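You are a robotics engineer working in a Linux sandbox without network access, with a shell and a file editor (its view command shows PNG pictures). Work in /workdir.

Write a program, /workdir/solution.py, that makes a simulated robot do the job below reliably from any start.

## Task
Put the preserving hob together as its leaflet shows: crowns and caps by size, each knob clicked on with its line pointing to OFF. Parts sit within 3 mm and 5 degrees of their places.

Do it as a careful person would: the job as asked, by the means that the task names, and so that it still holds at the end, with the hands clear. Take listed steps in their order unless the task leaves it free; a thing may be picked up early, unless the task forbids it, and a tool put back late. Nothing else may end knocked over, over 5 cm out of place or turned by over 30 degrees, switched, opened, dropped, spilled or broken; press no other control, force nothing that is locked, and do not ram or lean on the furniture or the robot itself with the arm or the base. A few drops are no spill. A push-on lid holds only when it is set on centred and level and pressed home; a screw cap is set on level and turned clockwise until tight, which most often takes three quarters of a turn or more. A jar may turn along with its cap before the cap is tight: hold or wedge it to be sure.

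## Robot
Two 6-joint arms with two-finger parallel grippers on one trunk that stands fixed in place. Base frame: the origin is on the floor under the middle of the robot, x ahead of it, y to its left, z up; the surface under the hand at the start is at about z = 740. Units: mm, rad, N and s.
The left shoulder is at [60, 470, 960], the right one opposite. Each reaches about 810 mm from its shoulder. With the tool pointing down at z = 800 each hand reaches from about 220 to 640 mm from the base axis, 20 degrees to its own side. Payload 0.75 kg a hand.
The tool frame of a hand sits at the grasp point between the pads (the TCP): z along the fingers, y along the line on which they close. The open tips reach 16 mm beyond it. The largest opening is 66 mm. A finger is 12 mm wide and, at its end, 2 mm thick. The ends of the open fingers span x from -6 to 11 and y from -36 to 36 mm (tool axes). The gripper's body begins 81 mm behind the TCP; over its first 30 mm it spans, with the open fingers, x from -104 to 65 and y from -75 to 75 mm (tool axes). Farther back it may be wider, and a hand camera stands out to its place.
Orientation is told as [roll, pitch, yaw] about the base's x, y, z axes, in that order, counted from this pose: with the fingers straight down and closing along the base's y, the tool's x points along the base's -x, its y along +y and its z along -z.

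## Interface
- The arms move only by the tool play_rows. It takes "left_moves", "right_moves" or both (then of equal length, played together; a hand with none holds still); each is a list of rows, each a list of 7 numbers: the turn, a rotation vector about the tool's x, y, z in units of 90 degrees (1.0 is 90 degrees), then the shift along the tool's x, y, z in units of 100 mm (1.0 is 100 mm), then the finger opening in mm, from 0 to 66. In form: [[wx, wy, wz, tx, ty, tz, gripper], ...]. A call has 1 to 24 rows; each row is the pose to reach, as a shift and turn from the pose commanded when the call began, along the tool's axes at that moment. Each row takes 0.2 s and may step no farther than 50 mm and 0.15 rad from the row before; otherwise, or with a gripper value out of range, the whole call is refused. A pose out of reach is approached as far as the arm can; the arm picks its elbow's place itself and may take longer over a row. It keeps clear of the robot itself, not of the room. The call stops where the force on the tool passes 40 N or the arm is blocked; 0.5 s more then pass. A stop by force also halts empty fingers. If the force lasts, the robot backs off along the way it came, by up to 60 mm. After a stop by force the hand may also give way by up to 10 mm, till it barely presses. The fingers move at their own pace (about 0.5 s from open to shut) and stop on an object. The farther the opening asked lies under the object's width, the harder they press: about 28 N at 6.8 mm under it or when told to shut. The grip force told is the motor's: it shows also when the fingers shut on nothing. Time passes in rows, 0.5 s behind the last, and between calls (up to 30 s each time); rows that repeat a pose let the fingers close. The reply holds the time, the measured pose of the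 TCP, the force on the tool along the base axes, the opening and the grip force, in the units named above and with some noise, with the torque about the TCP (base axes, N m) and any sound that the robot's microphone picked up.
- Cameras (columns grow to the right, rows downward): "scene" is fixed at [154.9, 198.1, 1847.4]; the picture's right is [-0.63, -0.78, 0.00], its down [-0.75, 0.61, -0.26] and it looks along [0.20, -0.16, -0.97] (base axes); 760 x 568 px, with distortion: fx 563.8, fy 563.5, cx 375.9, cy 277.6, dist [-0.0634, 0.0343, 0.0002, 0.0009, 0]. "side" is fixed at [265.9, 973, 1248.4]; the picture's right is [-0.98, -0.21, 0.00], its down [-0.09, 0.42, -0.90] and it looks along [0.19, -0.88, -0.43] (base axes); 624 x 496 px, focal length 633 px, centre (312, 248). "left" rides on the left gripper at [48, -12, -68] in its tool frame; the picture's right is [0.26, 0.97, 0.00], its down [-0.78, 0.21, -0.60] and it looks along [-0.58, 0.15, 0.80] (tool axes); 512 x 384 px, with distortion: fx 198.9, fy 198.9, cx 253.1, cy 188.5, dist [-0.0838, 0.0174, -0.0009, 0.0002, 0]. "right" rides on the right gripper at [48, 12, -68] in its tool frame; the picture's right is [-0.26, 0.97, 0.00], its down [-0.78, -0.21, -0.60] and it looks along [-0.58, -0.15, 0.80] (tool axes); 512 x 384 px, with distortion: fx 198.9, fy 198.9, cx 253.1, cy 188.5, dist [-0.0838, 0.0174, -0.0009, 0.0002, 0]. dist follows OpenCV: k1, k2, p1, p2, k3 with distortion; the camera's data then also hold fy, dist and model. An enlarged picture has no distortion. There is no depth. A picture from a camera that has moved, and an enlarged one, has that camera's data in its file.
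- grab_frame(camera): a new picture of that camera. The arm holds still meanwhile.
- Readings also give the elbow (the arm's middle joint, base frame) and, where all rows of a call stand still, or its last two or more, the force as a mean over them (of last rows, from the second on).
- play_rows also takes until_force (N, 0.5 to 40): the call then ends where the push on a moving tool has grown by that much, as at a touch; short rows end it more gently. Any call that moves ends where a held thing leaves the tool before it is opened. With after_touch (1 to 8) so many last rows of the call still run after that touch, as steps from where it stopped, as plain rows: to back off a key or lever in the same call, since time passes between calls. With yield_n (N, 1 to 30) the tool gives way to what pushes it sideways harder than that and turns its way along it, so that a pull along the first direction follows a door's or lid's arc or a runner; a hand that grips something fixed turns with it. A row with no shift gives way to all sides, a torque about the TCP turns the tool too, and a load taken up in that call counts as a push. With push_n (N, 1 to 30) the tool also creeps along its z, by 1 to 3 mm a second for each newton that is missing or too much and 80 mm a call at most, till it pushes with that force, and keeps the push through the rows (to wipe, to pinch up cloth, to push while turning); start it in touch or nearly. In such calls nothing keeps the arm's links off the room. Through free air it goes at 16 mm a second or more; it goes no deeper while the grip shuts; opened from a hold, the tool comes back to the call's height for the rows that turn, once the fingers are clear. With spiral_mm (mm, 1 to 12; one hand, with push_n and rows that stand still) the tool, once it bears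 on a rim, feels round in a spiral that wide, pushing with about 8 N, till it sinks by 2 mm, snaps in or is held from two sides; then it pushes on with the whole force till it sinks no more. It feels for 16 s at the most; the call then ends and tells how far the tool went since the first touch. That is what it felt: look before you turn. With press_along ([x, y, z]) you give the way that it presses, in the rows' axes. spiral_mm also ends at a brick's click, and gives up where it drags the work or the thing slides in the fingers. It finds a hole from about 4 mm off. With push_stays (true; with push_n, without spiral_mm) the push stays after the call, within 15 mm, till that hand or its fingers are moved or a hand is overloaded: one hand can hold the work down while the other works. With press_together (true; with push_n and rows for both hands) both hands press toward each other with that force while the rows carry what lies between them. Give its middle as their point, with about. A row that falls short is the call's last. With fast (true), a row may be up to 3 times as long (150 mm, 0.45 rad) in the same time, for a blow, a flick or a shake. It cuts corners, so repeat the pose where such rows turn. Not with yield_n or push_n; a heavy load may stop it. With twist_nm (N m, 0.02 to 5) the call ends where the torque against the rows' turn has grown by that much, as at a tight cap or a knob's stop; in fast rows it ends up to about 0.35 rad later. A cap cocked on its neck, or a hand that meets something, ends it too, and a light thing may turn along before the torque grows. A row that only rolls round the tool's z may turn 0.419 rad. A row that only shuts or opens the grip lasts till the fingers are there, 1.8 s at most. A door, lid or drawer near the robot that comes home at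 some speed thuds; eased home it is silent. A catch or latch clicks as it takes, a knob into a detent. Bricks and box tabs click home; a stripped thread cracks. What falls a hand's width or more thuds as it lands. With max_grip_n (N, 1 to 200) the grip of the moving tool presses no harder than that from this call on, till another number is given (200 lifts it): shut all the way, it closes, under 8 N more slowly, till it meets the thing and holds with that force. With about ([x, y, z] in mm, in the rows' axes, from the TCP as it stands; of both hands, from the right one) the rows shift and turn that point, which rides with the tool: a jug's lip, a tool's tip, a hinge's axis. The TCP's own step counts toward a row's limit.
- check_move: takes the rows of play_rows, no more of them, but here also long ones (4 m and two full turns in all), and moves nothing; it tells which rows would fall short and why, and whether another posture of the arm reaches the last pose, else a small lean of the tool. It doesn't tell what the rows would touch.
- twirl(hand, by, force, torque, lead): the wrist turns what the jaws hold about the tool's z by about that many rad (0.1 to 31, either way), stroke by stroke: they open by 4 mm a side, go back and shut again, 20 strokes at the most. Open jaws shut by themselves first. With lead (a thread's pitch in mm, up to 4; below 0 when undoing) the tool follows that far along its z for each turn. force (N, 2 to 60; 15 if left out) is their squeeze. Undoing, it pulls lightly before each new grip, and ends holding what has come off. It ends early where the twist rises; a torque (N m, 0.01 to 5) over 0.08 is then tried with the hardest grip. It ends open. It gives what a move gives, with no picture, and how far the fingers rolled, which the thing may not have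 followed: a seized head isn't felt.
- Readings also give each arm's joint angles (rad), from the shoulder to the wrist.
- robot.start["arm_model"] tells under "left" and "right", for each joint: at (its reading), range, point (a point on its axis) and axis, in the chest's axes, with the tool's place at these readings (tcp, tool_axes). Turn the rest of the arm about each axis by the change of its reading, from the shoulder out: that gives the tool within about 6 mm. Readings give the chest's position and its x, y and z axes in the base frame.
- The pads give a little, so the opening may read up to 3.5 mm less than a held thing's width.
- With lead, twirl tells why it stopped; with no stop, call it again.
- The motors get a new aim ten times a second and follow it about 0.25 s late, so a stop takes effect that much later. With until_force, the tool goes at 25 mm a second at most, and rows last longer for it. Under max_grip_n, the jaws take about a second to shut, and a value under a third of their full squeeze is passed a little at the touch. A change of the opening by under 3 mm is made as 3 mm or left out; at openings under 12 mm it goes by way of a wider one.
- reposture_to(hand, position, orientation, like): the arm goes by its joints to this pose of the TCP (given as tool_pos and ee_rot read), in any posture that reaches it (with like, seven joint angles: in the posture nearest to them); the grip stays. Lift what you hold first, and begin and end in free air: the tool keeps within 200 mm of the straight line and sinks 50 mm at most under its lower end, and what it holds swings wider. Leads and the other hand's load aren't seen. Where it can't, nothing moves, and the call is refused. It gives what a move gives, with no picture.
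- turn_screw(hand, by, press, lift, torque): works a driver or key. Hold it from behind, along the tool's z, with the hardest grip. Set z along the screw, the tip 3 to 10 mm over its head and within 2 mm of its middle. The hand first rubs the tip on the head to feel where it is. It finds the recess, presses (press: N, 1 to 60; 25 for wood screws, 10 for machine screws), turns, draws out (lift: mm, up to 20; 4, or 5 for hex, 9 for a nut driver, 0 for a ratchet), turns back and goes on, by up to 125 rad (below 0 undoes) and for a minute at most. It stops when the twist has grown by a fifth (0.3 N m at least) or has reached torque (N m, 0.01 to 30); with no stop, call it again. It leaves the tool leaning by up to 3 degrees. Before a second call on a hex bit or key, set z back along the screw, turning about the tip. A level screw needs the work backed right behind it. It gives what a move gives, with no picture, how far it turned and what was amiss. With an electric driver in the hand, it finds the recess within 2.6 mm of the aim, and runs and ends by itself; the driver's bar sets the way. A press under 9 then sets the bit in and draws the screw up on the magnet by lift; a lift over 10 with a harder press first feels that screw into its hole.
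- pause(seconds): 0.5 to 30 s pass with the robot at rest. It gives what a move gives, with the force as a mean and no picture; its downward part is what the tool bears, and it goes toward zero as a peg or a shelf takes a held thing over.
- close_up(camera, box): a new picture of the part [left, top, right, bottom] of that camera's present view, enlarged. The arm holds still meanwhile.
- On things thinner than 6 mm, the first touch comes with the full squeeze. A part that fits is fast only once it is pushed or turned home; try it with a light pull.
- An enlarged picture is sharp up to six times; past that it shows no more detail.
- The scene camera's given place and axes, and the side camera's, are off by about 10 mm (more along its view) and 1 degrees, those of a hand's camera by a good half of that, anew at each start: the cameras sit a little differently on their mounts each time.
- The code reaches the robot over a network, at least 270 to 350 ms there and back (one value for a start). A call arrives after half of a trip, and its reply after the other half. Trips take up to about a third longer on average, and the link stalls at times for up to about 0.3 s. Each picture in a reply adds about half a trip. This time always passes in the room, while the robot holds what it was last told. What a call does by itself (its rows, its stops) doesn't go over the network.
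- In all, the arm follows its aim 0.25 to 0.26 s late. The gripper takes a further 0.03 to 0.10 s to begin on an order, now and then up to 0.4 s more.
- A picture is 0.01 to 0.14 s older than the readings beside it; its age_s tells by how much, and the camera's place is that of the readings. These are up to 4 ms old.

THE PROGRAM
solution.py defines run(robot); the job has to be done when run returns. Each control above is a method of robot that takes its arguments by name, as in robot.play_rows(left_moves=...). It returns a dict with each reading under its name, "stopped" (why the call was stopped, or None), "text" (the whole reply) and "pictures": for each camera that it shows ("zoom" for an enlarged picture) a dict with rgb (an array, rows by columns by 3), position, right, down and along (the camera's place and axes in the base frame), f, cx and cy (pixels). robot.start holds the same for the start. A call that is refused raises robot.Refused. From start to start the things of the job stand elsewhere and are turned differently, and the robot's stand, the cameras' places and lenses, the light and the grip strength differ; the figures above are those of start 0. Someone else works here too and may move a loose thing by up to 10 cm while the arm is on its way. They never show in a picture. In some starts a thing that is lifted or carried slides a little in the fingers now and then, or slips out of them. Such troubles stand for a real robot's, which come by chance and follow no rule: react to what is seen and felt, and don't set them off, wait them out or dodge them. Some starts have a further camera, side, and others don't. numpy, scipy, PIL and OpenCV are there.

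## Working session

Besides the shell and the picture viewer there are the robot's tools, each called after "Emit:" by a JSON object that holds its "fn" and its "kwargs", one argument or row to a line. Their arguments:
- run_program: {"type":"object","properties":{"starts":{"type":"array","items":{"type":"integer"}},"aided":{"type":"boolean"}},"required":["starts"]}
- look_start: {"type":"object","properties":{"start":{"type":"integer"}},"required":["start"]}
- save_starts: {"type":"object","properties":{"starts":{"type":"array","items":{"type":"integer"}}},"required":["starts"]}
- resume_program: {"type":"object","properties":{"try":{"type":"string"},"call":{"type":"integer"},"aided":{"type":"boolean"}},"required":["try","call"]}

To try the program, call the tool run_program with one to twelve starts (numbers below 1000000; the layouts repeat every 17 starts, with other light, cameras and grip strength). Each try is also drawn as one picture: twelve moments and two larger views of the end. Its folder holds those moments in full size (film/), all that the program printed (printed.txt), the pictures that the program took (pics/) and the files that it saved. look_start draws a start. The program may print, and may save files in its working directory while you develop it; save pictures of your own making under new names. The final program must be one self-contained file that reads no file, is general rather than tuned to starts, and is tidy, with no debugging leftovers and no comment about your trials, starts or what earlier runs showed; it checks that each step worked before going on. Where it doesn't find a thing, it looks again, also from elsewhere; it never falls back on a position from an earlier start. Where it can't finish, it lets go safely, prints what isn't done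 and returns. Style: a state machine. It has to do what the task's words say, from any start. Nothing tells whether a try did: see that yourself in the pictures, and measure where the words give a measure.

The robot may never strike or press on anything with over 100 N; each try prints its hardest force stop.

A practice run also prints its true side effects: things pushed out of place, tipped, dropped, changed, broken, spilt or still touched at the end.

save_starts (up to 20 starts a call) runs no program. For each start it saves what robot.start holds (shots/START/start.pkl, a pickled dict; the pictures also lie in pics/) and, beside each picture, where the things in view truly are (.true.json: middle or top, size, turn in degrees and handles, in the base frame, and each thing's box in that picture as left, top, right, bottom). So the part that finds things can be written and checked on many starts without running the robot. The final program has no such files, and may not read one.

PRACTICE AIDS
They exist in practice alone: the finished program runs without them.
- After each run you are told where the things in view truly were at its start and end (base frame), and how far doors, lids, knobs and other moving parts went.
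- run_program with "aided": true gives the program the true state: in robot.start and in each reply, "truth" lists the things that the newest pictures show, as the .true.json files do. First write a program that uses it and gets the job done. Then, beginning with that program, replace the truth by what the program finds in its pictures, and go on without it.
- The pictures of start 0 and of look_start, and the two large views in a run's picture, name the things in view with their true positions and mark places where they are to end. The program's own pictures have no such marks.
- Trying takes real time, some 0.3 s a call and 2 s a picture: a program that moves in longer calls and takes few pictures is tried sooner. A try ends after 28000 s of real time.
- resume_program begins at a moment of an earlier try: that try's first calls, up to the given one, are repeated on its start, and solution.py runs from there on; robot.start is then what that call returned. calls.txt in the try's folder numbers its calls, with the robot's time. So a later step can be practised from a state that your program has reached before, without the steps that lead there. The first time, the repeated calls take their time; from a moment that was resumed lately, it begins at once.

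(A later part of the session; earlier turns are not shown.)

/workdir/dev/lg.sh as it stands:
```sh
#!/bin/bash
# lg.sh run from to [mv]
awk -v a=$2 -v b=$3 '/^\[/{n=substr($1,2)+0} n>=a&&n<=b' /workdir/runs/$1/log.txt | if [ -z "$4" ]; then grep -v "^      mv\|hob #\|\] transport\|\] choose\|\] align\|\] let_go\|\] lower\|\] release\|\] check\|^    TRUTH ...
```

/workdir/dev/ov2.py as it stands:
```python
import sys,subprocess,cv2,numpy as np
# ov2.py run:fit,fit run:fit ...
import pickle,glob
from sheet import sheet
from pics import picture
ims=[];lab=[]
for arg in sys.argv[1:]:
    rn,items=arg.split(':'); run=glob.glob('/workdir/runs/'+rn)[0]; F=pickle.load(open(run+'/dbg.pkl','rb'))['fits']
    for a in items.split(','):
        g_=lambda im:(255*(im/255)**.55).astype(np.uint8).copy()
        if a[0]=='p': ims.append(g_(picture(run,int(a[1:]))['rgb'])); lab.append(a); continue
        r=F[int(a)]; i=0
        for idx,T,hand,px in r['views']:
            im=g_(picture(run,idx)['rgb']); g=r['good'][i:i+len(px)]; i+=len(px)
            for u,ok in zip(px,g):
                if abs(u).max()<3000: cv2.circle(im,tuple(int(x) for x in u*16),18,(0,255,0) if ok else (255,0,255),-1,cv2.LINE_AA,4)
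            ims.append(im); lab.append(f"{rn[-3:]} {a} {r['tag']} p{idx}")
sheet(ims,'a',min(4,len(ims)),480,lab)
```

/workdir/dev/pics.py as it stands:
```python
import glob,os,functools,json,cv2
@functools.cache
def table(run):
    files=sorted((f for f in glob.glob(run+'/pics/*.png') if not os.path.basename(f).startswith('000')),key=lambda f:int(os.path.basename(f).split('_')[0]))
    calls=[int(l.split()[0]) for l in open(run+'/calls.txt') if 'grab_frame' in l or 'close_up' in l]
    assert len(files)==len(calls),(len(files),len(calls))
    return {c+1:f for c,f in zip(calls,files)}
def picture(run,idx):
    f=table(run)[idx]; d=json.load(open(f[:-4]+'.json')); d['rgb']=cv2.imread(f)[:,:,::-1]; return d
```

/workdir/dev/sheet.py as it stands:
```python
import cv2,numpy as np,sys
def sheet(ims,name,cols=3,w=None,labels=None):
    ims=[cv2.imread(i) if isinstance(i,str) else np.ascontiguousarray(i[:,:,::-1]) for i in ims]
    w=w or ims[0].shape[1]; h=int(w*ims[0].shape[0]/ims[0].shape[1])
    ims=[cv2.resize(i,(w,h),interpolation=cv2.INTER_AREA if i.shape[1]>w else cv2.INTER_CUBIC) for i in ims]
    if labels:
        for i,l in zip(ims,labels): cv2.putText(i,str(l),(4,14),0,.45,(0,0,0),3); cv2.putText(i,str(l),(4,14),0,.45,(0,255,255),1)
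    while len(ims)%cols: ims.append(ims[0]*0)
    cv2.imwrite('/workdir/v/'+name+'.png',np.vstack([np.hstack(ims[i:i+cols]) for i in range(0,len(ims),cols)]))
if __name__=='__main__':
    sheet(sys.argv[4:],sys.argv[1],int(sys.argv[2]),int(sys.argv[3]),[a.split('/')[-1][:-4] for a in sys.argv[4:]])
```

Emit:
{"fn": "run_program", "kwargs": {
  "starts": [20,21,22,23,24,25,26,27,28,29,30,31],
  "aided": true
}}

```text
start 20: the program ran to its end; ended at 1252 s after 936 calls; force stops 0; side effects: none; picture: runs/015_start20/film.png
truly, at the start (base frame, mm): mixer tube middle [333.0, 519.0, 761.0], turned 13.0 degrees; large burner crown middle [701.0, -250.0, 752.0], turned -170.0 degrees; large burner cap middle [375.0, -223.0, 748.0], turned -97.0 degrees; pan support middle [656.0, 494.0, 766.0], turned 141.0 degrees; mixer tube middle [459.0, 297.0, 761.0], turned 148.0 degrees; small burner crown middle [643.0, -329.0, 752.0], turned 7.0 degrees; small burner cap middle [397.0, -343.0, 748.0], turned -35.0 degrees; pan support middle [360.0, 198.0, 766.0], turned 90.0 degrees; mixer tube middle [559.0, 292.0, 761.0], turned 166.0 degrees; medium burner crown middle [505.0, -235.0, 752.0], turned 134.0 degrees; medium burner cap middle [599.0, -259.0, 748.0], turned -169.0 degrees; pan support middle [473.0, 409.0, 766.0], turned 81.0 degrees; hob knob middle [364.0, 47.0, 753.0], turned -70.0 degrees; hob knob middle [386.0, -37.0, 753.0], turned 33.0 degrees; hob knob middle [410.0, -125.0, 753.0], turned 25.0 degrees; preserving hob middle [553.0, 50.0, 773.0], turned -90.0 degrees
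truly, at the end (base frame, mm): mixer tube middle [584.0, -65.0, 783.0], turned -67.0 degrees; large burner crown middle [584.0, 185.0, 800.0], turned -155.0 degrees; large burner cap middle [584.0, 185.0, 815.0], turned -97.0 degrees; pan support middle [584.0, 185.0, 808.0], turned -180.0 degrees; mixer tube middle [583.0, 60.0, 783.0], turned -157.0 degrees; small burner crown middle [583.0, 60.0, 800.0], turned 32.0 degrees; small burner cap middle [584.0, 59.0, 815.0], turned 10.0 degrees; pan support middle [584.0, -64.0, 808.0], turned 0.0 degrees; mixer tube middle [584.0, 185.0, 783.0], turned -162.0 degrees; medium burner crown middle [584.0, -64.0, 800.0], turned 60.0 degrees; medium burner cap middle [584.0, -64.0, 815.0], turned 162.0 degrees; pan support middle [584.0, 59.0, 808.0], turned -180.0 degrees; hob knob middle [487.0, 185.0, 796.0], turned -90.0 degrees; hob knob middle [487.0, -65.0, 796.0], turned -90.0 degrees; hob knob middle [487.0, 60.0, 796.0], turned -90.0 degrees
time 1247.3 745 setbacks 0

start 21: the program ran to its end; ended at 1123 s after 813 calls; force stops 0; side effects: none; picture: runs/015_start21/film.png
truly, at the start (base frame, mm): mixer tube middle [292.0, 237.0, 761.0], turned -68.0 degrees; large burner crown middle [643.0, -266.0, 752.0], turned -171.0 degrees; large burner cap middle [378.0, -267.0, 748.0], turned -83.0 degrees; pan support middle [674.0, 322.0, 766.0], turned 73.0 degrees; mixer tube middle [370.0, 278.0, 761.0], turned -166.0 degrees; small burner crown middle [547.0, -344.0, 752.0], turned -144.0 degrees; small burner cap middle [372.0, -384.0, 748.0], turned 58.0 degrees; pan support middle [516.0, 320.0, 766.0], turned 7.0 degrees; mixer tube middle [283.0, -240.0, 761.0],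 turned -108.0 degrees; medium burner crown middle [482.0, -251.0, 752.0], turned -104.0 degrees; medium burner cap middle [448.0, -372.0, 748.0], turned -2.0 degrees; pan support middle [361.0, 464.0, 766.0], turned -13.0 degrees; hob knob middle [361.0, 3.0, 753.0], turned -87.0 degrees; hob knob middle [317.0, -88.0, 753.0], turned 176.0 degrees; hob knob middle [308.0, -182.0, 753.0], turned -165.0 degrees; preserving hob middle [503.0, 0.0, 773.0], turned -90.0 degrees
truly, at the end (base frame, mm): mixer tube middle [533.0, 10.0, 783.0], turned 23.0 degrees; large burner crown middle [534.0, 135.0, 800.0], turned -96.0 degrees; large burner cap middle [535.0, 135.0, 815.0], turned 5.0 degrees; pan support middle [534.0, 10.0, 808.0], turned 90.0 degrees; mixer tube middle [533.0, 135.0, 783.0], turned 115.0 degrees; small burner crown middle [533.0, 11.0, 800.0], turned -55.0 degrees; small burner cap middle [534.0, 11.0, 815.0], turned -77.0 degrees; pan support middle [533.0, 135.0, 808.0], turned 0.0 degrees; mixer tube middle [533.0, -115.0, 783.0], turned 157.0 degrees; medium burner crown middle [533.0, -115.0, 800.0], turned -137.0 degrees; medium burner cap middle [534.0, -115.0, 815.0], turned 73.0 degrees; pan support middle [534.0, -114.0, 808.0], turned -180.0 degrees; hob knob middle [437.0, -115.0, 796.0], turned -90.0 degrees; hob knob middle [437.0, 135.0, 796.0], turned -90.0 degrees; hob knob middle [437.0, 10.0, 796.0], turned -91.0 degrees
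setback mishap large cap 457
time 1118.0 658 setbacks 1

start 22: the program ran to its end; ended at 1349 s after 957 calls; force stops 0; side effects: none; picture: runs/015_start22/film.png
truly, at the start (base frame, mm): mixer tube middle [333.0, 336.0, 761.0], turned 47.0 degrees; large burner crown middle [654.0, -277.0, 752.0], turned 139.0 degrees; large burner cap middle [319.0, -223.0, 748.0], turned -89.0 degrees; pan support middle [675.0, 378.0, 766.0], turned 132.0 degrees; mixer tube middle [281.0, 206.0, 761.0], turned -3.0 degrees; small burner crown middle [516.0, -337.0, 752.0], turned -64.0 degrees; small burner cap middle [320.0, -316.0, 748.0], turned -127.0 degrees; pan support middle [461.0, 355.0, 766.0], turned -71.0 degrees; mixer tube middle [333.0, 292.0, 761.0], turned -178.0 degrees; medium burner crown middle [485.0, -260.0, 752.0], turned -83.0 degrees; medium burner cap middle [404.0, -316.0, 748.0], turned 146.0 degrees; pan support middle [382.0, 522.0, 766.0], turned 177.0 degrees; hob knob middle [342.0, 163.0, 753.0], turned 38.0 degrees; hob knob middle [334.0, 57.0, 753.0], turned -143.0 degrees; hob knob middle [352.0, -29.0, 753.0], turned 70.0 degrees; preserving hob middle [503.0, 50.0, 773.0], turned -90.0 degrees
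truly, at the end (base frame, mm): mixer tube middle [533.0, -64.0, 783.0], turned -50.0 degrees; large burner crown middle [534.0, 185.0, 800.0], turned 157.0 degrees; large burner cap middle [534.0, 185.0, 815.0], turned -43.0 degrees; pan support middle [534.0, 61.0, 808.0], turned -180.0 degrees; mixer tube middle [533.0, 185.0, 783.0], turned 57.0 degrees; small burner crown middle [533.0, 60.0, 800.0], turned -3.0 degrees; small burner cap middle [534.0, 59.0, 815.0], turned -82.0 degrees; pan support middle [534.0, 184.0, 808.0], turned 0.0 degrees; mixer tube middle [534.0, 60.0, 783.0], turned 67.0 degrees; medium burner crown middle [533.0, -64.0, 800.0], turned 66.0 degrees; medium burner cap middle [534.0, -63.0, 815.0], turned 86.0 degrees; pan support middle [533.0, -64.0, 808.0], turned 0.0 degrees; hob knob middle [437.0, 60.0, 796.0], turned -90.0 degrees; hob knob middle [437.0, 185.0, 796.0], turned -90.0 degrees; hob knob middle [437.0, -65.0, 796.0], turned -90.0 degrees
setback mishap mixer tube 175
setback approach medium crown 233
setback mishap large crown 418
time 1344.8 741 setbacks 3

start 23: the program ran to its end; ended at 1348 s after 986 calls; force stops 0; side effects: none; picture: runs/015_start23/film.png
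truly, at the start (base frame, mm): mixer tube middle [363.0, 146.0, 761.0], turned -53.0 degrees; large burner crown middle [575.0, -324.0, 752.0], turned -80.0 degrees; large burner cap middle [333.0, -305.0, 748.0], turned -24.0 degrees; pan support middle [696.0, 300.0, 766.0], turned -4.0 degrees; mixer tube middle [297.0, 220.0, 761.0], turned 163.0 degrees; small burner crown middle [646.0, -417.0, 752.0], turned 18.0 degrees; small burner cap middle [319.0, -421.0, 748.0], turned 165.0 degrees; pan support middle [328.0, 344.0, 766.0], turned -6.0 degrees; mixer tube middle [511.0, 256.0, 761.0], turned -54.0 degrees; medium burner crown middle [419.0, -346.0, 752.0], turned -78.0 degrees; medium burner cap middle [389.0, -421.0, 748.0], turned -91.0 degrees; pan support middle [493.0, 407.0, 766.0], turned -104.0 degrees; hob knob middle [352.0, -153.0, 753.0], turned -2.0 degrees; hob knob middle [325.0, -18.0, 753.0], turned 111.0 degrees; hob knob middle [327.0, -212.0, 753.0], turned 109.0 degrees; preserving hob middle [503.0, -50.0, 773.0], turned -90.0 degrees
truly, at the end (base frame, mm): mixer tube middle [533.0, -165.0, 783.0], turned -113.0 degrees; large burner crown middle [534.0, 85.0, 800.0], turned -22.0 degrees; large burner cap middle [534.0, 85.0, 815.0], turned 20.0 degrees; pan support middle [534.0, -39.0, 808.0], turned -180.0 degrees; mixer tube middle [533.0, -40.0, 783.0], turned 141.0 degrees; small burner crown middle [534.0, -40.0, 800.0], turned 76.0 degrees; small burner cap middle [534.0, -40.0, 815.0], turned -60.0 degrees; pan support middle [533.0, -164.0, 808.0], turned -180.0 degrees; mixer tube middle [533.0, 85.0, 783.0], turned -113.0 degrees; medium burner crown middle [532.0, -166.0, 800.0], turned -93.0 degrees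; medium burner cap middle [532.0, -166.0, 815.0], turned -76.0 degrees; pan support middle [534.0, 84.0, 808.0], turned -90.0 degrees; hob knob middle [437.0, -165.0, 796.0], turned -90.0 degrees; hob knob middle [437.0, 85.0, 796.0], turned -90.0 degrees; hob knob middle [437.0, -40.0, 796.0], turned -91.0 degrees
setback approach pan support 729
time 1342.8 784 setbacks 1

start 24: the program ran to its end; ended at 1215 s after 859 calls; force stops 0; side effects: none; picture: runs/015_start24/film.png
truly, at the start (base frame, mm): mixer tube middle [681.0, 168.0, 761.0], turned 96.0 degrees; large burner crown middle [608.0, -275.0, 752.0], turned -90.0 degrees; large burner cap middle [447.0, -251.0, 748.0], turned 178.0 degrees; pan support middle [749.0, 356.0, 766.0], turned 124.0 degrees; mixer tube middle [336.0, 21.0, 761.0], turned -2.0 degrees; small burner crown middle [758.0, -305.0, 752.0], turned 142.0 degrees; small burner cap middle [359.0, -311.0, 748.0], turned -77.0 degrees; pan support middle [461.0, 319.0, 766.0], turned -87.0 degrees; mixer tube middle [336.0, 258.0, 761.0], turned -111.0 degrees; medium burner crown middle [526.0, -281.0, 752.0], turned -24.0 degrees; medium burner cap middle [519.0, -389.0, 748.0], turned -92.0 degrees; pan support middle [446.0, 451.0, 766.0], turned 4.0 degrees; hob knob middle [391.0, -14.0, 753.0], turned -11.0 degrees; hob knob middle [377.0, -93.0, 753.0], turned 60.0 degrees; hob knob middle [339.0, -201.0, 753.0], turned 109.0 degrees; preserving hob middle [553.0, 0.0, 773.0], turned -90.0 degrees
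truly, at the end (base frame, mm): mixer tube middle [583.0, 10.0, 783.0], turned 67.0 degrees; large burner crown middle [584.0, 135.0, 800.0], turned -75.0 degrees; large burner cap middle [584.0, 135.0, 815.0], turned 103.0 degrees; pan support middle [584.0, 9.0, 808.0], turned 90.0 degrees; mixer tube middle [583.0, 135.0, 783.0], turned -9.0 degrees; small burner crown middle [584.0, 10.0, 800.0], turned 161.0 degrees; small burner cap middle [584.0, 10.0, 815.0], turned 58.0 degrees; pan support middle [584.0, 135.0, 808.0], turned 0.0 degrees; mixer tube middle [583.0, -115.0, 783.0], turned -157.0 degrees; medium burner crown middle [584.0, -115.0, 800.0], turned 22.0 degrees; medium burner cap middle [584.0, -115.0, 815.0], turned -137.0 degrees; pan support middle [584.0, -114.0, 808.0], turned -180.0 degrees; hob knob middle [487.0, -115.0, 796.0], turned -90.0 degrees; hob knob middle [487.0, 10.0, 796.0], turned -90.0 degrees; hob knob middle [487.0, 135.0, 796.0], turned -89.0 degrees
time 1210.6 699 setbacks 0

start 25: the program ran to its end; ended at 1146 s after 810 calls; force stops 0; side effects: none; picture: runs/015_start25/film.png
truly, at the start (base frame, mm): mixer tube middle [356.0, 218.0, 761.0], turned 163.0 degrees; large burner crown middle [612.0, -171.0, 752.0], turned -82.0 degrees; large burner cap middle [351.0, -120.0, 748.0], turned 0.0 degrees; pan support middle [572.0, 385.0, 766.0], turned -89.0 degrees; mixer tube middle [348.0, 284.0, 761.0], turned -10.0 degrees; small burner crown middle [597.0, -270.0, 752.0], turned -74.0 degrees; small burner cap middle [331.0, -286.0, 748.0], turned -30.0 degrees; pan support middle [396.0, 403.0, 766.0], turned 90.0 degrees; mixer tube middle [296.0, 383.0, 761.0], turned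 -104.0 degrees; medium burner crown middle [489.0, -190.0, 752.0], turned 64.0 degrees; medium burner cap middle [423.0, -279.0, 748.0], turned -94.0 degrees; pan support middle [610.0, 532.0, 766.0], turned -90.0 degrees; hob knob middle [299.0, 108.0, 753.0], turned 72.0 degrees; hob knob middle [358.0, 32.0, 753.0], turned -141.0 degrees; hob knob middle [279.0, 42.0, 753.0], turned -131.0 degrees; preserving hob middle [503.0, 100.0, 773.0], turned -90.0 degrees
truly, at the end (base frame, mm): mixer tube middle [533.0, 235.0, 783.0], turned 175.0 degrees; large burner crown middle [534.0, 235.0, 800.0], turned 38.0 degrees; large burner cap middle [534.0, 234.0, 815.0], turned -1.0 degrees; pan support middle [533.0, 235.0, 808.0], turned -90.0 degrees; mixer tube middle [533.0, 111.0, 783.0], turned -113.0 degrees; small burner crown middle [534.0, 110.0, 800.0], turned -14.0 degrees; small burner cap middle [534.0, 110.0, 815.0], turned 15.0 degrees; pan support middle [534.0, -16.0, 808.0], turned -90.0 degrees; mixer tube middle [533.0, -15.0, 783.0], turned 6.0 degrees; medium burner crown middle [533.0, -15.0, 800.0], turned -11.0 degrees; medium burner cap middle [533.0, -14.0, 815.0], turned -154.0 degrees; pan support middle [534.0, 109.0, 808.0], turned -90.0 degrees; hob knob middle [437.0, -15.0, 796.0], turned -90.0 degrees; hob knob middle [437.0, 110.0, 796.0], turned -90.0 degrees; hob knob middle [437.0, 235.0, 796.0], turned -90.0 degrees
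time 1142.4 657 setbacks 0

start 26: the program ran to its end; ended at 1128 s after 860 calls; force stops 0; side effects: none; picture: runs/015_start26/film.png
truly, at the start (base frame, mm): mixer tube middle [517.0, 258.0, 761.0], turned -72.0 degrees; large burner crown middle [552.0, -299.0, 752.0], turned -6.0 degrees; large burner cap middle [375.0, -271.0, 748.0], turned 47.0 degrees; pan support middle [699.0, 349.0, 766.0], turned -91.0 degrees; mixer tube middle [591.0, 271.0, 761.0], turned 99.0 degrees; small burner crown middle [533.0, -387.0, 752.0], turned -91.0 degrees; small burner cap middle [297.0, -376.0, 748.0], turned -102.0 degrees; pan support middle [328.0, 320.0, 766.0], turned -79.0 degrees; mixer tube middle [324.0, 187.0, 761.0], turned 106.0 degrees; medium burner crown middle [472.0, -260.0, 752.0], turned 94.0 degrees; medium burner cap middle [464.0, -346.0, 748.0], turned -173.0 degrees; pan support middle [513.0, 415.0, 766.0], turned -64.0 degrees; hob knob middle [300.0, 52.0, 753.0], turned -53.0 degrees; hob knob middle [320.0, -51.0, 753.0], turned 75.0 degrees; hob knob middle [320.0, -150.0, 753.0], turned -126.0 degrees; preserving hob middle [503.0, 0.0, 773.0], turned -90.0 degrees
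truly, at the end (base frame, mm): mixer tube middle [534.0, 11.0, 783.0], turned -42.0 degrees; large burner crown middle [534.0, 135.0, 800.0], turned -5.0 degrees; large burner cap middle [534.0, 136.0, 815.0], turned 79.0 degrees; pan support middle [534.0, 9.0, 808.0], turned -90.0 degrees; mixer tube middle [533.0, 135.0, 783.0], turned 85.0 degrees; small burner crown middle [533.0, 11.0, 800.0], turned -120.0 degrees; small burner cap middle [533.0, 11.0, 815.0], turned 169.0 degrees; pan support middle [534.0, -114.0, 808.0], turned 90.0 degrees; mixer tube middle [534.0, -115.0, 783.0], turned 82.0 degrees; medium burner crown middle [533.0, -115.0, 800.0], turned 17.0 degrees; medium burner cap middle [533.0, -114.0, 815.0], turned 143.0 degrees; pan support middle [534.0, 135.0, 808.0], turned -90.0 degrees; hob knob middle [437.0, -115.0, 796.0], turned -90.0 degrees; hob knob middle [437.0, 135.0, 796.0], turned -90.0 degrees; hob knob middle [437.0, 10.0, 796.0], turned -90.0 degrees
setback approach medium crown 222
time 1123.8 672 setbacks 1

start 27: the program ran to its end; ended at 1203 s after 914 calls; force stops 0; side effects: none; picture: runs/015_start27/film.png
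truly, at the start (base frame, mm): mixer tube middle [335.0, 213.0, 761.0], turned 63.0 degrees; large burner crown middle [578.0, -173.0, 752.0], turned -179.0 degrees; large burner cap middle [340.0, -182.0, 748.0], turned 33.0 degrees; pan support middle [646.0, 475.0, 766.0], turned -5.0 degrees; mixer tube middle [416.0, -14.0, 761.0], turned -128.0 degrees; small burner crown middle [618.0, -261.0, 752.0], turned -103.0 degrees; small burner cap middle [385.0, -294.0, 748.0], turned -19.0 degrees; pan support middle [489.0, 389.0, 766.0], turned -79.0 degrees; mixer tube middle [353.0, -19.0, 761.0], turned 178.0 degrees; medium burner crown middle [439.0, -157.0, 752.0], turned -78.0 degrees; medium burner cap middle [461.0, -256.0, 748.0], turned -4.0 degrees; pan support middle [399.0, 555.0, 766.0], turned -14.0 degrees; hob knob middle [382.0, 140.0, 753.0], turned 119.0 degrees; hob knob middle [393.0, 43.0, 753.0], turned 25.0 degrees; hob knob middle [377.0, -82.0, 753.0], turned -59.0 degrees; preserving hob middle [553.0, 100.0, 773.0], turned -90.0 degrees
truly, at the end (base frame, mm): mixer tube middle [583.0, -15.0, 783.0], turned 166.0 degrees; large burner crown middle [584.0, 235.0, 800.0], turned -90.0 degrees; large burner cap middle [584.0, 235.0, 815.0], turned 91.0 degrees; pan support middle [584.0, 111.0, 808.0], turned 0.0 degrees; mixer tube middle [583.0, 110.0, 783.0], turned -113.0 degrees; small burner crown middle [584.0, 110.0, 800.0], turned -75.0 degrees; small burner cap middle [584.0, 110.0, 815.0], turned 71.0 degrees; pan support middle [584.0, 234.0, 808.0], turned -90.0 degrees; mixer tube middle [583.0, 234.0, 783.0], turned -150.0 degrees; medium burner crown middle [584.0, -16.0, 800.0], turned -180.0 degrees; medium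 burner cap middle [584.0, -16.0, 815.0], turned 86.0 degrees; pan support middle [584.0, -14.0, 808.0], turned 90.0 degrees; hob knob middle [487.0, 235.0, 796.0], turned -91.0 degrees; hob knob middle [487.0, 110.0, 796.0], turned -90.0 degrees; hob knob middle [487.0, -15.0, 796.0], turned -91.0 degrees
time 1198.4 713 setbacks 0

start 28: the program ran to its end; ended at 1313 s after 928 calls; force stops 0; side effects: none; picture: runs/015_start28/film.png
truly, at the start (base frame, mm): mixer tube middle [390.0, 292.0, 761.0], turned 131.0 degrees; large burner crown middle [683.0, -186.0, 752.0], turned 80.0 degrees; large burner cap middle [381.0, -205.0, 748.0], turned 95.0 degrees; pan support middle [398.0, 390.0, 766.0], turned -92.0 degrees; mixer tube middle [344.0, 176.0, 761.0], turned -23.0 degrees; small burner crown middle [631.0, -263.0, 752.0], turned -73.0 degrees; small burner cap middle [367.0, -287.0, 748.0], turned 171.0 degrees; pan support middle [755.0, 514.0, 766.0], turned -124.0 degrees; mixer tube middle [408.0, 208.0, 761.0], turned -155.0 degrees; medium burner crown middle [566.0, -183.0, 752.0], turned -90.0 degrees; medium burner cap middle [508.0, -268.0, 748.0], turned -4.0 degrees; pan support middle [507.0, 531.0, 766.0], turned 175.0 degrees; hob knob middle [400.0, 87.0, 753.0], turned -156.0 degrees; hob knob middle [407.0, 16.0, 753.0], turned -150.0 degrees; hob knob middle [412.0, -124.0, 753.0], turned 173.0 degrees; preserving hob middle [553.0, 100.0, 773.0], turned -90.0 degrees
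truly, at the end (base frame, mm): mixer tube middle [583.0, -15.0, 783.0], turned 11.0 degrees; large burner crown middle [583.0, 235.0, 800.0], turned 79.0 degrees; large burner cap middle [584.0, 234.0, 815.0], turned 139.0 degrees; pan support middle [583.0, 235.0, 808.0], turned 0.0 degrees; mixer tube middle [583.0, 110.0, 783.0], turned 67.0 degrees; small burner crown middle [584.0, 110.0, 800.0], turned -14.0 degrees; small burner cap middle [584.0, 110.0, 815.0], turned -114.0 degrees; pan support middle [583.0, -14.0, 808.0], turned 0.0 degrees; mixer tube middle [583.0, 235.0, 783.0], turned 174.0 degrees; medium burner crown middle [583.0, -14.0, 800.0], turned -46.0 degrees; medium burner cap middle [584.0, -14.0, 815.0], turned 101.0 degrees; pan support middle [584.0, 110.0, 808.0], turned 90.0 degrees; hob knob middle [487.0, 235.0, 796.0], turned -91.0 degrees; hob knob middle [487.0, 110.0, 796.0], turned -90.0 degrees; hob knob middle [487.0, -15.0, 796.0], turned -90.0 degrees
time 1307.8 747 setbacks 0

start 29: the program ran to its end; ended at 1184 s after 881 calls; force stops 0; side effects: none; picture: runs/015_start29/film.png
truly, at the start (base frame, mm): mixer tube middle [330.0, 356.0, 761.0], turned 61.0 degrees; large burner crown middle [619.0, -257.0, 752.0], turned 167.0 degrees; large burner cap middle [387.0, -257.0, 748.0], turned -174.0 degrees; pan support middle [665.0, 304.0, 766.0], turned -80.0 degrees; mixer tube middle [383.0, 221.0, 761.0], turned -134.0 degrees; small burner crown middle [740.0, -314.0, 752.0], turned -148.0 degrees; small burner cap middle [375.0, -333.0, 748.0], turned -70.0 degrees; pan support middle [530.0, 281.0, 766.0], turned -89.0 degrees; mixer tube middle [380.0, 90.0, 761.0],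 turned -102.0 degrees; medium burner crown middle [504.0, -264.0, 752.0], turned -19.0 degrees; medium burner cap middle [527.0, -348.0, 748.0], turned -91.0 degrees; pan support middle [498.0, 443.0, 766.0], turned -122.0 degrees; hob knob middle [378.0, 24.0, 753.0], turned 56.0 degrees; hob knob middle [361.0, -50.0, 753.0], turned 171.0 degrees; hob knob middle [408.0, -145.0, 753.0], turned -73.0 degrees; preserving hob middle [553.0, 0.0, 773.0], turned -90.0 degrees
truly, at the end (base frame, mm): mixer tube middle [583.0, 10.0, 783.0], turned -94.0 degrees; large burner crown middle [584.0, 135.0, 800.0], turned -103.0 degrees; large burner cap middle [584.0, 135.0, 815.0], turned -74.0 degrees; pan support middle [584.0, 136.0, 808.0], turned -90.0 degrees; mixer tube middle [583.0, -115.0, 783.0], turned -173.0 degrees; small burner crown middle [583.0, 11.0, 800.0], turned -131.0 degrees; small burner cap middle [583.0, 10.0, 815.0], turned 110.0 degrees; pan support middle [584.0, 10.0, 808.0], turned 0.0 degrees; mixer tube middle [583.0, 135.0, 783.0], turned -134.0 degrees; medium burner crown middle [584.0, -115.0, 800.0], turned 27.0 degrees; medium burner cap middle [584.0, -115.0, 815.0], turned -17.0 degrees; pan support middle [583.0, -114.0, 808.0], turned 90.0 degrees; hob knob middle [487.0, 135.0, 796.0], turned -90.0 degrees; hob knob middle [487.0, 10.0, 796.0], turned -90.0 degrees; hob knob middle [487.0, -115.0, 796.0], turned -90.0 degrees
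setback mishap small crown 250
setback mishap small cap 440
setback mishap large cap 539
time 1181.5 683 setbacks 3

start 30: the program ran to its end; ended at 1171 s after 866 calls; force stops 0; side effects: none; picture: runs/015_start30/film.png
truly, at the start (base frame, mm): mixer tube middle [498.0, 368.0, 761.0], turned 47.0 degrees; large burner crown middle [641.0, -251.0, 752.0], turned -117.0 degrees; large burner cap middle [341.0, -199.0, 748.0], turned -140.0 degrees; pan support middle [701.0, 363.0, 766.0], turned 29.0 degrees; mixer tube middle [307.0, 214.0, 761.0], turned -178.0 degrees; small burner crown middle [603.0, -342.0, 752.0], turned 31.0 degrees; small burner cap middle [348.0, -297.0, 748.0], turned 50.0 degrees; pan support middle [338.0, 394.0, 766.0], turned -109.0 degrees; mixer tube middle [646.0, 102.0, 761.0], turned 166.0 degrees; medium burner crown middle [485.0, -209.0, 752.0], turned 35.0 degrees; medium burner cap middle [472.0, -309.0, 748.0], turned -59.0 degrees; pan support middle [505.0, 497.0, 766.0], turned -85.0 degrees; hob knob middle [336.0, 122.0, 753.0], turned -99.0 degrees; hob knob middle [322.0, 46.0, 753.0], turned 49.0 degrees; hob knob middle [348.0, -84.0, 753.0], turned 141.0 degrees; preserving hob middle [503.0, 50.0, 773.0], turned -90.0 degrees
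truly, at the end (base frame, mm): mixer tube middle [533.0, 185.0, 783.0], turned 35.0 degrees; large burner crown middle [533.0, 185.0, 800.0], turned -11.0 degrees; large burner cap middle [533.0, 185.0, 815.0], turned -94.0 degrees; pan support middle [534.0, -64.0, 808.0], turned 180.0 degrees; mixer tube middle [533.0, 60.0, 783.0], turned 95.0 degrees; small burner crown middle [533.0, 61.0, 800.0], turned 77.0 degrees; small burner cap middle [533.0, 61.0, 815.0], turned 111.0 degrees; pan support middle [533.0, 184.0, 808.0], turned -180.0 degrees; mixer tube middle [533.0, -65.0, 783.0], turned 141.0 degrees; medium burner crown middle [534.0, -65.0, 800.0], turned 171.0 degrees; medium burner cap middle [534.0, -65.0, 815.0], turned 16.0 degrees; pan support middle [534.0, 59.0, 808.0], turned -180.0 degrees; hob knob middle [437.0, 185.0, 796.0], turned -91.0 degrees; hob knob middle [437.0, 60.0, 796.0], turned -90.0 degrees; hob knob middle [437.0, -65.0, 796.0], turned -91.0 degrees
setback approach pan support 570
time 1167.4 682 setbacks 1

start 31: the program ran to its end; ended at 2816 s after 1833 calls; force stops 1, the hardest at 40 N; side effects: none; picture: runs/015_start31/film.png
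truly, at the start (base frame, mm): mixer tube middle [358.0, 1.0, 761.0], turned -3.0 degrees; large burner crown middle [602.0, -284.0, 752.0], turned -96.0 degrees; large burner cap middle [387.0, -239.0, 748.0], turned -105.0 degrees; pan support middle [603.0, 300.0, 766.0], turned -107.0 degrees; mixer tube middle [400.0, -30.0, 761.0], turned -78.0 degrees; small burner crown middle [595.0, -377.0, 752.0], turned -157.0 degrees; small burner cap middle [387.0, -355.0, 748.0], turned -146.0 degrees; pan support middle [425.0, 330.0, 766.0], turned -135.0 degrees; mixer tube middle [325.0, -95.0, 761.0], turned -13.0 degrees; medium burner crown middle [476.0, -270.0, 752.0], turned -67.0 degrees; medium burner cap middle [481.0, -388.0, 748.0], turned -75.0 degrees; pan support middle [623.0, 455.0, 766.0], turned -162.0 degrees; hob knob middle [410.0, 194.0, 753.0], turned 54.0 degrees; hob knob middle [378.0, -80.0, 753.0], turned 80.0 degrees; hob knob middle [397.0, -154.0, 753.0], turned -101.0 degrees; preserving hob middle [553.0, 0.0, 773.0], turned -90.0 degrees
truly, at the end (base frame, mm): mixer tube middle [583.0, 135.0, 783.0], turned 37.0 degrees; large burner crown middle [584.0, 135.0, 800.0], turned -22.0 degrees; large burner cap middle [584.0, 135.0, 815.0], turned -152.0 degrees; pan support middle [583.0, 134.0, 808.0], turned -90.0 degrees; mixer tube middle [584.0, -115.0, 783.0], turned -81.0 degrees; small burner crown middle [584.0, 10.0, 800.0], turned -170.0 degrees; small burner cap middle [584.0, 9.0, 815.0], turned -65.0 degrees; pan support middle [582.0, 10.0, 808.0], turned 0.0 degrees; mixer tube middle [583.0, 10.0, 783.0], turned 47.0 degrees; medium burner crown middle [583.0, -115.0, 800.0], turned 30.0 degrees; medium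 burner cap middle [583.0, -115.0, 815.0], turned -171.0 degrees; pan support middle [584.0, -116.0, 808.0], turned 0.0 degrees; hob knob middle [487.0, 135.0, 796.0], turned -90.0 degrees; hob knob middle [487.0, 10.0, 796.0], turned -90.0 degrees; hob knob middle [487.0, -115.0, 796.0], turned -89.0 degrees
setback back_off medium crown 298
setback back_off small crown 564
setback back_off medium cap 739
setback back_off medium cap 818
setback back_off medium cap 956
setback grasp small cap 1104
setback back_off small cap 1233
setback back_off knob 1758
time 2810.7 1447 setbacks 8
```

```bash
cd /workdir/dev; grep -h "calib " ../runs/015_start*/log.txt | sed 's/  */ /g' | paste - - ; ./lg.sh 015_start31 0 345 | cut -c1-150 | head -90
```

```text
 calib left True 6 [-5. 3.9 6.3 -0.1 -1.1 -0.1] 1.4	 calib right True 6 [-3.2 0.5 1.3 0.2 -1. 0.8] 1.9
 calib left True 6 [-0.3 3.8 9.5 -0. 0.2 -0.4] 1.8	 calib right True 6 [ 1. 2.5 -0.6 0.1 -0.2 1. ] 1.6
 calib left True 6 [-0.6 3.1 -1.6 -0. -0.9 -0.4] 2.2	 calib right True 6 [ 0.7 3.9 2.7 -0.1 -0.5 0.8] 1.0
 calib left True 6 [ 1.6 3.2 -4.9 -0.4 -0.8 -0.2] 1.5	 calib right True 6 [-4.7 1. -3.4 -0.7 -2.1 0.7] 3.8
 calib left True 6 [-4.2 -1.2 0. -0.2 -1.4 -0.3] 1.9	 calib right True 6 [-8.1 -6.8 4.6 0.2 -0.4 0.4] 0.8
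 calib left True 6 [ 3.2 -0.6 -5.5 -0.3 0.4 -0.2] 1.1	 calib right True 6 [-4.1 2.3 1.6 -0. -0.8 0.6] 2.2
 calib left True 6 [-0.1 3.4 5.3 -0.2 -0.6 -0.2] 0.9	 calib right True 6 [-4.3 -0.9 3.4 0.3 -1.2 0.6] 1.6
 calib left True 6 [-15.8 4.4 11.8 -0.2 0.4 -0.1] 1.8	 calib right True 6 [-3.8 0.1 4.2 0.3 -1.1 0.9] 2.5
 calib left True 6 [-6.6 -1.2 8.6 0.4 -0.9 -0.7] 1.4	 calib right True 6 [ 1.9 -2.3 -3.9 0.1 -0.3 1.2] 1.4
 calib left True 5 [-7. 1.5 0.2 -0.2 0.2 0.4] 1.1	 calib right True 6 [-9.4 -0.5 3.3 0.2 0.1 0.1] 1.2
 calib left True 6 [ 3. 1.1 -9.4 -0.5 -0.7 -0.4] 0.8	 calib right True 6 [ 0.8 -4.2 8.8 0.2 0.2 0.4] 1.1
 calib left True 6 [ 5.1 -7.4 -9.8 0.3 0.4 -0.9] 1.1	 calib right True 6 [11.5 5.9 -6.5 0.5 -0. -0.1] 2.3
[0 0s 0r] start 
 sync left 1 True [-0. -0.1 -0. ] [0. 0. 0. 0. 0. 0.]
 sync right 3 True [0.7 0.6 0.1] [0. 0. 0. 0. 0. 0.]
[4 10s 3r] find_hob 
[16 10s 17r] calibrate 
 calib left True 6 [5.1 -7.4 -9.8 0.3 0.4 -0.9] 1.1
 calib right True 6 [11.5 5.9 -6.5 0.5 -0. -0.1] 2.3
[42 75s 51r] survey 
 loose 15 seated 0
[51 75s 61r] approach mixer tube left tilt 16 from [348.2 3.9 740. ] to [576. 133.2 762. ] seat 0 cost 1.4
 stand #0 pic56 mixer tube share 0.72 n 98 x [0.7 -1.3 -1.1 -0. 0.3 -0. ] lean 0.3
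 stand #1 pic59 mixer tube share 0.82 n 116 x [0.1 0.4 -0.2 -0. 0.2 -0. ] lean 0.5
[58 91s 68r] grasp 
 held #2 pic65 mixer tube share 0.79 n 87 x [-0.1 0.4 0.2 0.2 1. 0.1] w 19.5 lean 1.8
 held #3 pic70 mixer tube share 0.90 n 99 x [0.3 0. -0.8 0.5 0.3 -0.1] w 19.5 lean 0.4
 OFF [-0.8 0.1 43.2 -0.2 -0.1 -0.4] TRUTH off [-2. 1. 43.] tilt 2 yaw 27.0
 held #5 pic78 mixer tube share 0.96 n 46 x [0.3 -0.3 -1.2 -1.5 -6.6 0.4] w 18.8 lean 6.5
 OFF [2. 0.3 9.8 1.7 -6.3 -0.2] TRUTH off [-1. 0. 8.] tilt 5 yaw 38.0
[79 122s 86r] inspect 
 stand #7 pic83 mixer tube share 0.97 n 62 x [1.2 0.2 0.1 0.6 -1.1 -0. ] lean 1.2
 OFF [1. 0.4 -0.1 0.8 -0.9 0. ] TRUTH off [0. 0. 0.] tilt 0 yaw 37.0
[82 124s 87r] survey 
 loose 14 seated 1
[93 132s 100r] approach mixer tube right tilt 16 from [389.8 -28.7 740. ] to [571.2 -116.7 762. ] seat 2 cost 1.7
 stand #9 pic98 mixer tube share 0.86 n 118 x [-0.8 2.8 -0.5 0.2 0.3 -0. ] lean 0.4
 stand #10 pic101 mixer tube share 0.86 n 123 x [-0.8 0.2 -0.1 0.1 0.6 -0. ] lean 0.9
[100 147s 105r] grasp 
 held #11 pic107 mixer tube share 0.86 n 99 x [0.2 -0.1 -0.1 -0.2 1.1 0.2] w 19.5 lean 2.4
 held #12 pic112 mixer tube share 0.87 n 103 x [0.4 0.2 -0.5 0.2 -0.7 -0.1] w 19.5 lean 0.8
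 OFF [-1. -3.1 42.2 -0.4 -0.7 0.2] TRUTH off [-0. -4. 41.] tilt 2 yaw -93.0
 held #14 pic123 mixer tube share 0.93 n 57 x [0.6 0. -0.5 0.9 -1.5 -0.2] w 18.8 lean 1.8
 OFF [0.7 -0.5 11. -0.6 -1.6 -0.1] TRUTH off [-0. -0. 10.] tilt 1 yaw -83.0
[124 183s 124r] inspect 
 stand #16 pic128 mixer tube share 0.89 n 57 x [0.4 0. -0.2 -0.2 -0.9 -0. ] lean 0.9
 OFF [0.1 -0.1 0.4 -0.3 -0.9 0. ] TRUTH off [-0. -0. 0.] tilt 0 yaw -82.0
[127 184s 126r] survey 
 loose 13 seated 2
[138 192s 141r] approach mixer tube left tilt 35 from [313.7 -91.1 740. ] to [573.6 8.2 762. ] seat 1 cost 5.0
 stand #18 pic143 mixer tube share 0.69 n 104 x [1.9 -1.3 -0.6 -0.2 0.2 0. ] lean 0.3
 stand #19 pic146 mixer tube share 0.75 n 114 x [0.1 0. -0.1 -0.2 0.1 -0. ] lean 0.5
[145 209s 147r] grasp 
 held #20 pic154 mixer tube share 0.66 n 85 x [-0.7 0.4 0.3 -0.2 0.1 0.7] w 20.1 lean 1.6
 held #21 pic159 mixer tube share 0.86 n 114 x [0.7 -0.3 -1.1 0.1 -0.6 0.2] w 20.1 lean 0.4
 OFF [-0.4 -4.1 42.2 0.1 -0.4 -0.5] TRUTH off [-4. -2. 42.] tilt 0 yaw 46.0
 held #23 pic173 mixer tube share 0.97 n 56 x [0.2 0. -0.3 -0.1 0.8 0. ] w 20.1 lean 0.7
 OFF [-0.2 0.5 7.6 0.1 0.6 0.1] TRUTH off [-0. 0. 7.] tilt 1 yaw 47.0
[174 255s 171r] inspect 
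 stand #25 pic178 mixer tube share 0.87 n 61 x [0.9 0.2 0.4 0.1 -0.7 0. ] lean 0.7
 OFF [0.6 0.2 0.5 0.1 -0.9 -0.1] TRUTH off [-0. 0. 0.] tilt 0 yaw 47.0
[177 257s 173r] survey 
 loose 12 seated 3
[188 265s 184r] verify 
 stands mixer tube 0 True share 1.00 x [-0.2 -0.1 -0. -0. 0. -0. ]
 stands mixer tube 2 True share 1.00 x [-0.5 -0.2 -0. 0. 0. 0. ]
 stands mixer tube 1 True share 0.94 x [0.4 0.4 -0. -0. 0. -0. ]
[188 265s 184r] review 
[188 265s 187r] approach medium crown right tilt 16 from [461.3 -270. 740. ] to [571.2 -116.7 788. ] seat 0 cost 2.4
 stand #27 pic193 medium crown share 0.90 n 169 x [-1.8 1. -1. -0.2 -0.3 0. ] lean 0.3
 stand #28 pic196 medium crown share 0.94 n 177 x [-0.3 0.7 0.5 -0.1 -0. 0. ] lean 0.4
[195 282s 191r] grasp 
 held #29 pic205 medium crown share 0.95 n 163 x [-2.6 0.3 -3.7 -0.4 -0.4 -0.2] w 48.5 lean 0.4
 held #30 pic211 medium crown share 0.94 n 161 x [-0.1 -0. -0. -0. 0.2 0.1] w 48.5 lean 0.3
 OFF [7.9 -1.3 30.9 -0.2 0.7 -0.2] TRUTH off [-5. -1. 30.] tilt 1 yaw 96.0
[230 342s 215r] back_off 
 held #32 pic234 medium crown share 0.98 n 165 x [-0.7 0.1 -0.6 -0.5 4.2 -0.1] w 47.9 lean 3.8
 OFF [6.7 0.1 27.7 0.5 3.8 -0.2] TRUTH off [-8. -2. 25.] tilt 4 yaw 92.0
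[251 375s 229r] back_off 
 held #34 pic255 medium crown share 0.95 n 159 x [0.1 -0. -0.1 0.1 0.6 0. ] w 47.9 lean 0.5
 OFF [9.9 -3.3 30.7 -0.2 0.5 -0.1] TRUTH off [-12. -0. 29.] tilt 1 yaw 92.0
[272 411s 245r] back_off 
 held #36 pic276 medium crown share 0.96 n 163 x [0. 0. -0. -0.1 0.2 -0.2] w 47.9 lean 0.6
 OFF [9.6 -3. 36.3 -0.2 0.6 0.3] TRUTH off [-10. -0. 35.] tilt 1 yaw 92.0
[297 454s 264r] back_off 
 SETBACK 1 in back_off -> replan
[298 456s 265r] replan 
 held #38 pic304 medium crown share 0.92 n 158 x [-0. -0. 0. 0.1 0.3 0.2] w 47.9 lean 0.6
 OFF [5.4 1.8 36.6 -0.6 0.1 -0.5] TRUTH off [-5. 3. 36.] tilt 1 yaw 32.0
[308 474s 272r] survey 
 loose 12 seated 3
[319 480s 286r] approach medium crown right tilt 23 from [359.4 5.7 740. ] to [571.2 -116.7 788. ] seat 0 cost 2.3
 stand #40 pic324 medium crown share 0.90 n 179 x [3. 0.4 1.2 -0.1 0.1 -0. ] lean 0.1
 stand #41 pic327 medium crown share 0.94 n 187 x [-0.9 0.4 -0.4 -0.1 0.2 0. ] lean 0.3
[326 495s 289r] grasp 
 held #42 pic333 medium crown share 0.96 n 169 x [3.5 0.2 0. -0. 0.1 0.1] w 47.5 lean 0.7
 held #43 pic338 medium crown share 0.93 n 164 x [0.1 0. -0. -0.1 -0. -0.2] w 47.5 lean 0.3
 OFF [2.7 -2.5 34.4 0.1 -0.4 0.3] TRUTH off [4. -2. 34.] tilt 0 yaw 31.0
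 held #45 pic348 medium crown share 0.94 n 166 x [0. 0. 0. -0.1 0.1 -0.1] w 47.5 lean 0.5
 OFF [1.3 0.2 5.3 0.5 -0. -0.3] TRUTH off [1. -0. 4.] tilt 1 yaw 30.0
```

```bash
cd /workdir/dev; grep "hob #" ../runs/015_start31/log.txt | sed 's/  */ /g; s/\[ /[/g' | awk 'NR>=4 && NR<=22' | cut -c1-150; python3 ov2.py 015_start31:13,31,33,35
```

```text
 hob #13 pic112 hob share 0.94 n 356 x [-0.9 1.2 0.7 0.1 0. 0.1] [0.2 0.5 -0.2 -0. -0. -0.1]
 hob #15 pic123 hob share 0.94 n 287 x [0.3 0.5 0. 0.1 -0. 0. ] [-0.1 0.2 -0.2 -0.1 -0. -0.1]
 hob #17 pic128 hob share 0.95 n 282 x [0.1 0.3 0.7 -0. -0.1 0.1] [0.2 0.4 -0.4 0. -0. -0.1]
 hob #22 pic159 hob share 0.91 n 339 x [0.1 -0.4 0.2 0.2 -0. 0. ] [-0.1 -0.2 -0.1 -0.1 0. -0.1]
 hob #24 pic173 hob share 0.83 n 199 x [0.2 -0.2 -0.1 0.2 0. 0.1] [-0.3 0. 0. -0.1 0.1 -0.2]
 hob #26 pic178 hob share 0.91 n 337 x [-0.2 -0.1 0.3 0.1 0.1 -0. ] [-0.1 -0.2 -0. 0. 0.1 -0.1]
 hob #31 pic211 hob share 0.47 n 211 x [-2.9 -1.2 0.5 -0.1 -0.4 -0.3] [-1.5 0.3 -0.8 -0.1 0.1 0.1]
 hob #33 pic234 hob share 0.95 n 413 x [-4. -1.8 -0.5 -0.1 -0.1 -0. ] [-2.9 0.4 -0.5 -0.1 0.1 0. ]
 hob #35 pic255 hob share 0.91 n 420 x [-1.8 -1.7 -0.7 -0. -0. -0. ] [-1.4 0.7 0.4 -0. 0. 0. ]
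 hob #37 pic276 hob share 0.93 n 446 x [0.9 -0.8 -0.4 -0.1 -0.1 -0. ] [0.3 0.6 0.4 -0.1 0. 0. ]
 hob #39 pic304 hob share 0.79 n 103 x [-1.3 -0.3 -0.3 -0. 0.1 -0. ] [-0.3 0.3 0.1 -0.1 -0. -0. ]
 hob #44 pic338 hob share 1.00 n 325 x [-1.6 2.4 0.3 -0. 0.1 0. ] [0.7 2.2 0.3 -0. 0.1 -0. ]
 hob #46 pic348 hob share 0.99 n 262 x [-1.3 1.7 0.6 -0. 0.2 0. ] [0.6 1.5 -0. -0. 0.1 0. ]
 hob #48 pic351 hob share 1.00 n 316 x [-0.6 1.6 0.5 0. 0.1 -0. ] [0.2 1.3 -0.3 -0.1 0. 0. ]
 hob #50 pic360 hob share 1.00 n 235 x [-0.6 0.7 0.3 0.1 0.2 -0. ] [0.2 0.6 -0.1 -0.1 0.1 -0. ]
 hob #52 pic365 hob share 1.00 n 351 x [-0.6 1.1 0.4 0. 0. -0.1] [0.2 0.9 -0.2 -0. 0. 0. ]
 hob #57 pic397 hob share 0.88 n 205 x [-1. 3.2 2. -0.1 -0.1 0.1] [-1.5 2. -1.4 0.1 -0.1 -0.1]
 hob #62 pic431 hob share 0.96 n 238 x [-0.1 0.3 -0.2 0.1 0.1 -0.1] [0. 0.1 0.3 -0. 0.1 0.1]
 hob #64 pic439 hob share 0.97 n 192 x [0.1 0.4 0.1 0.2 0.2 -0.1] [-0.1 0.2 0.2 -0.1 0.2 0. ]
```

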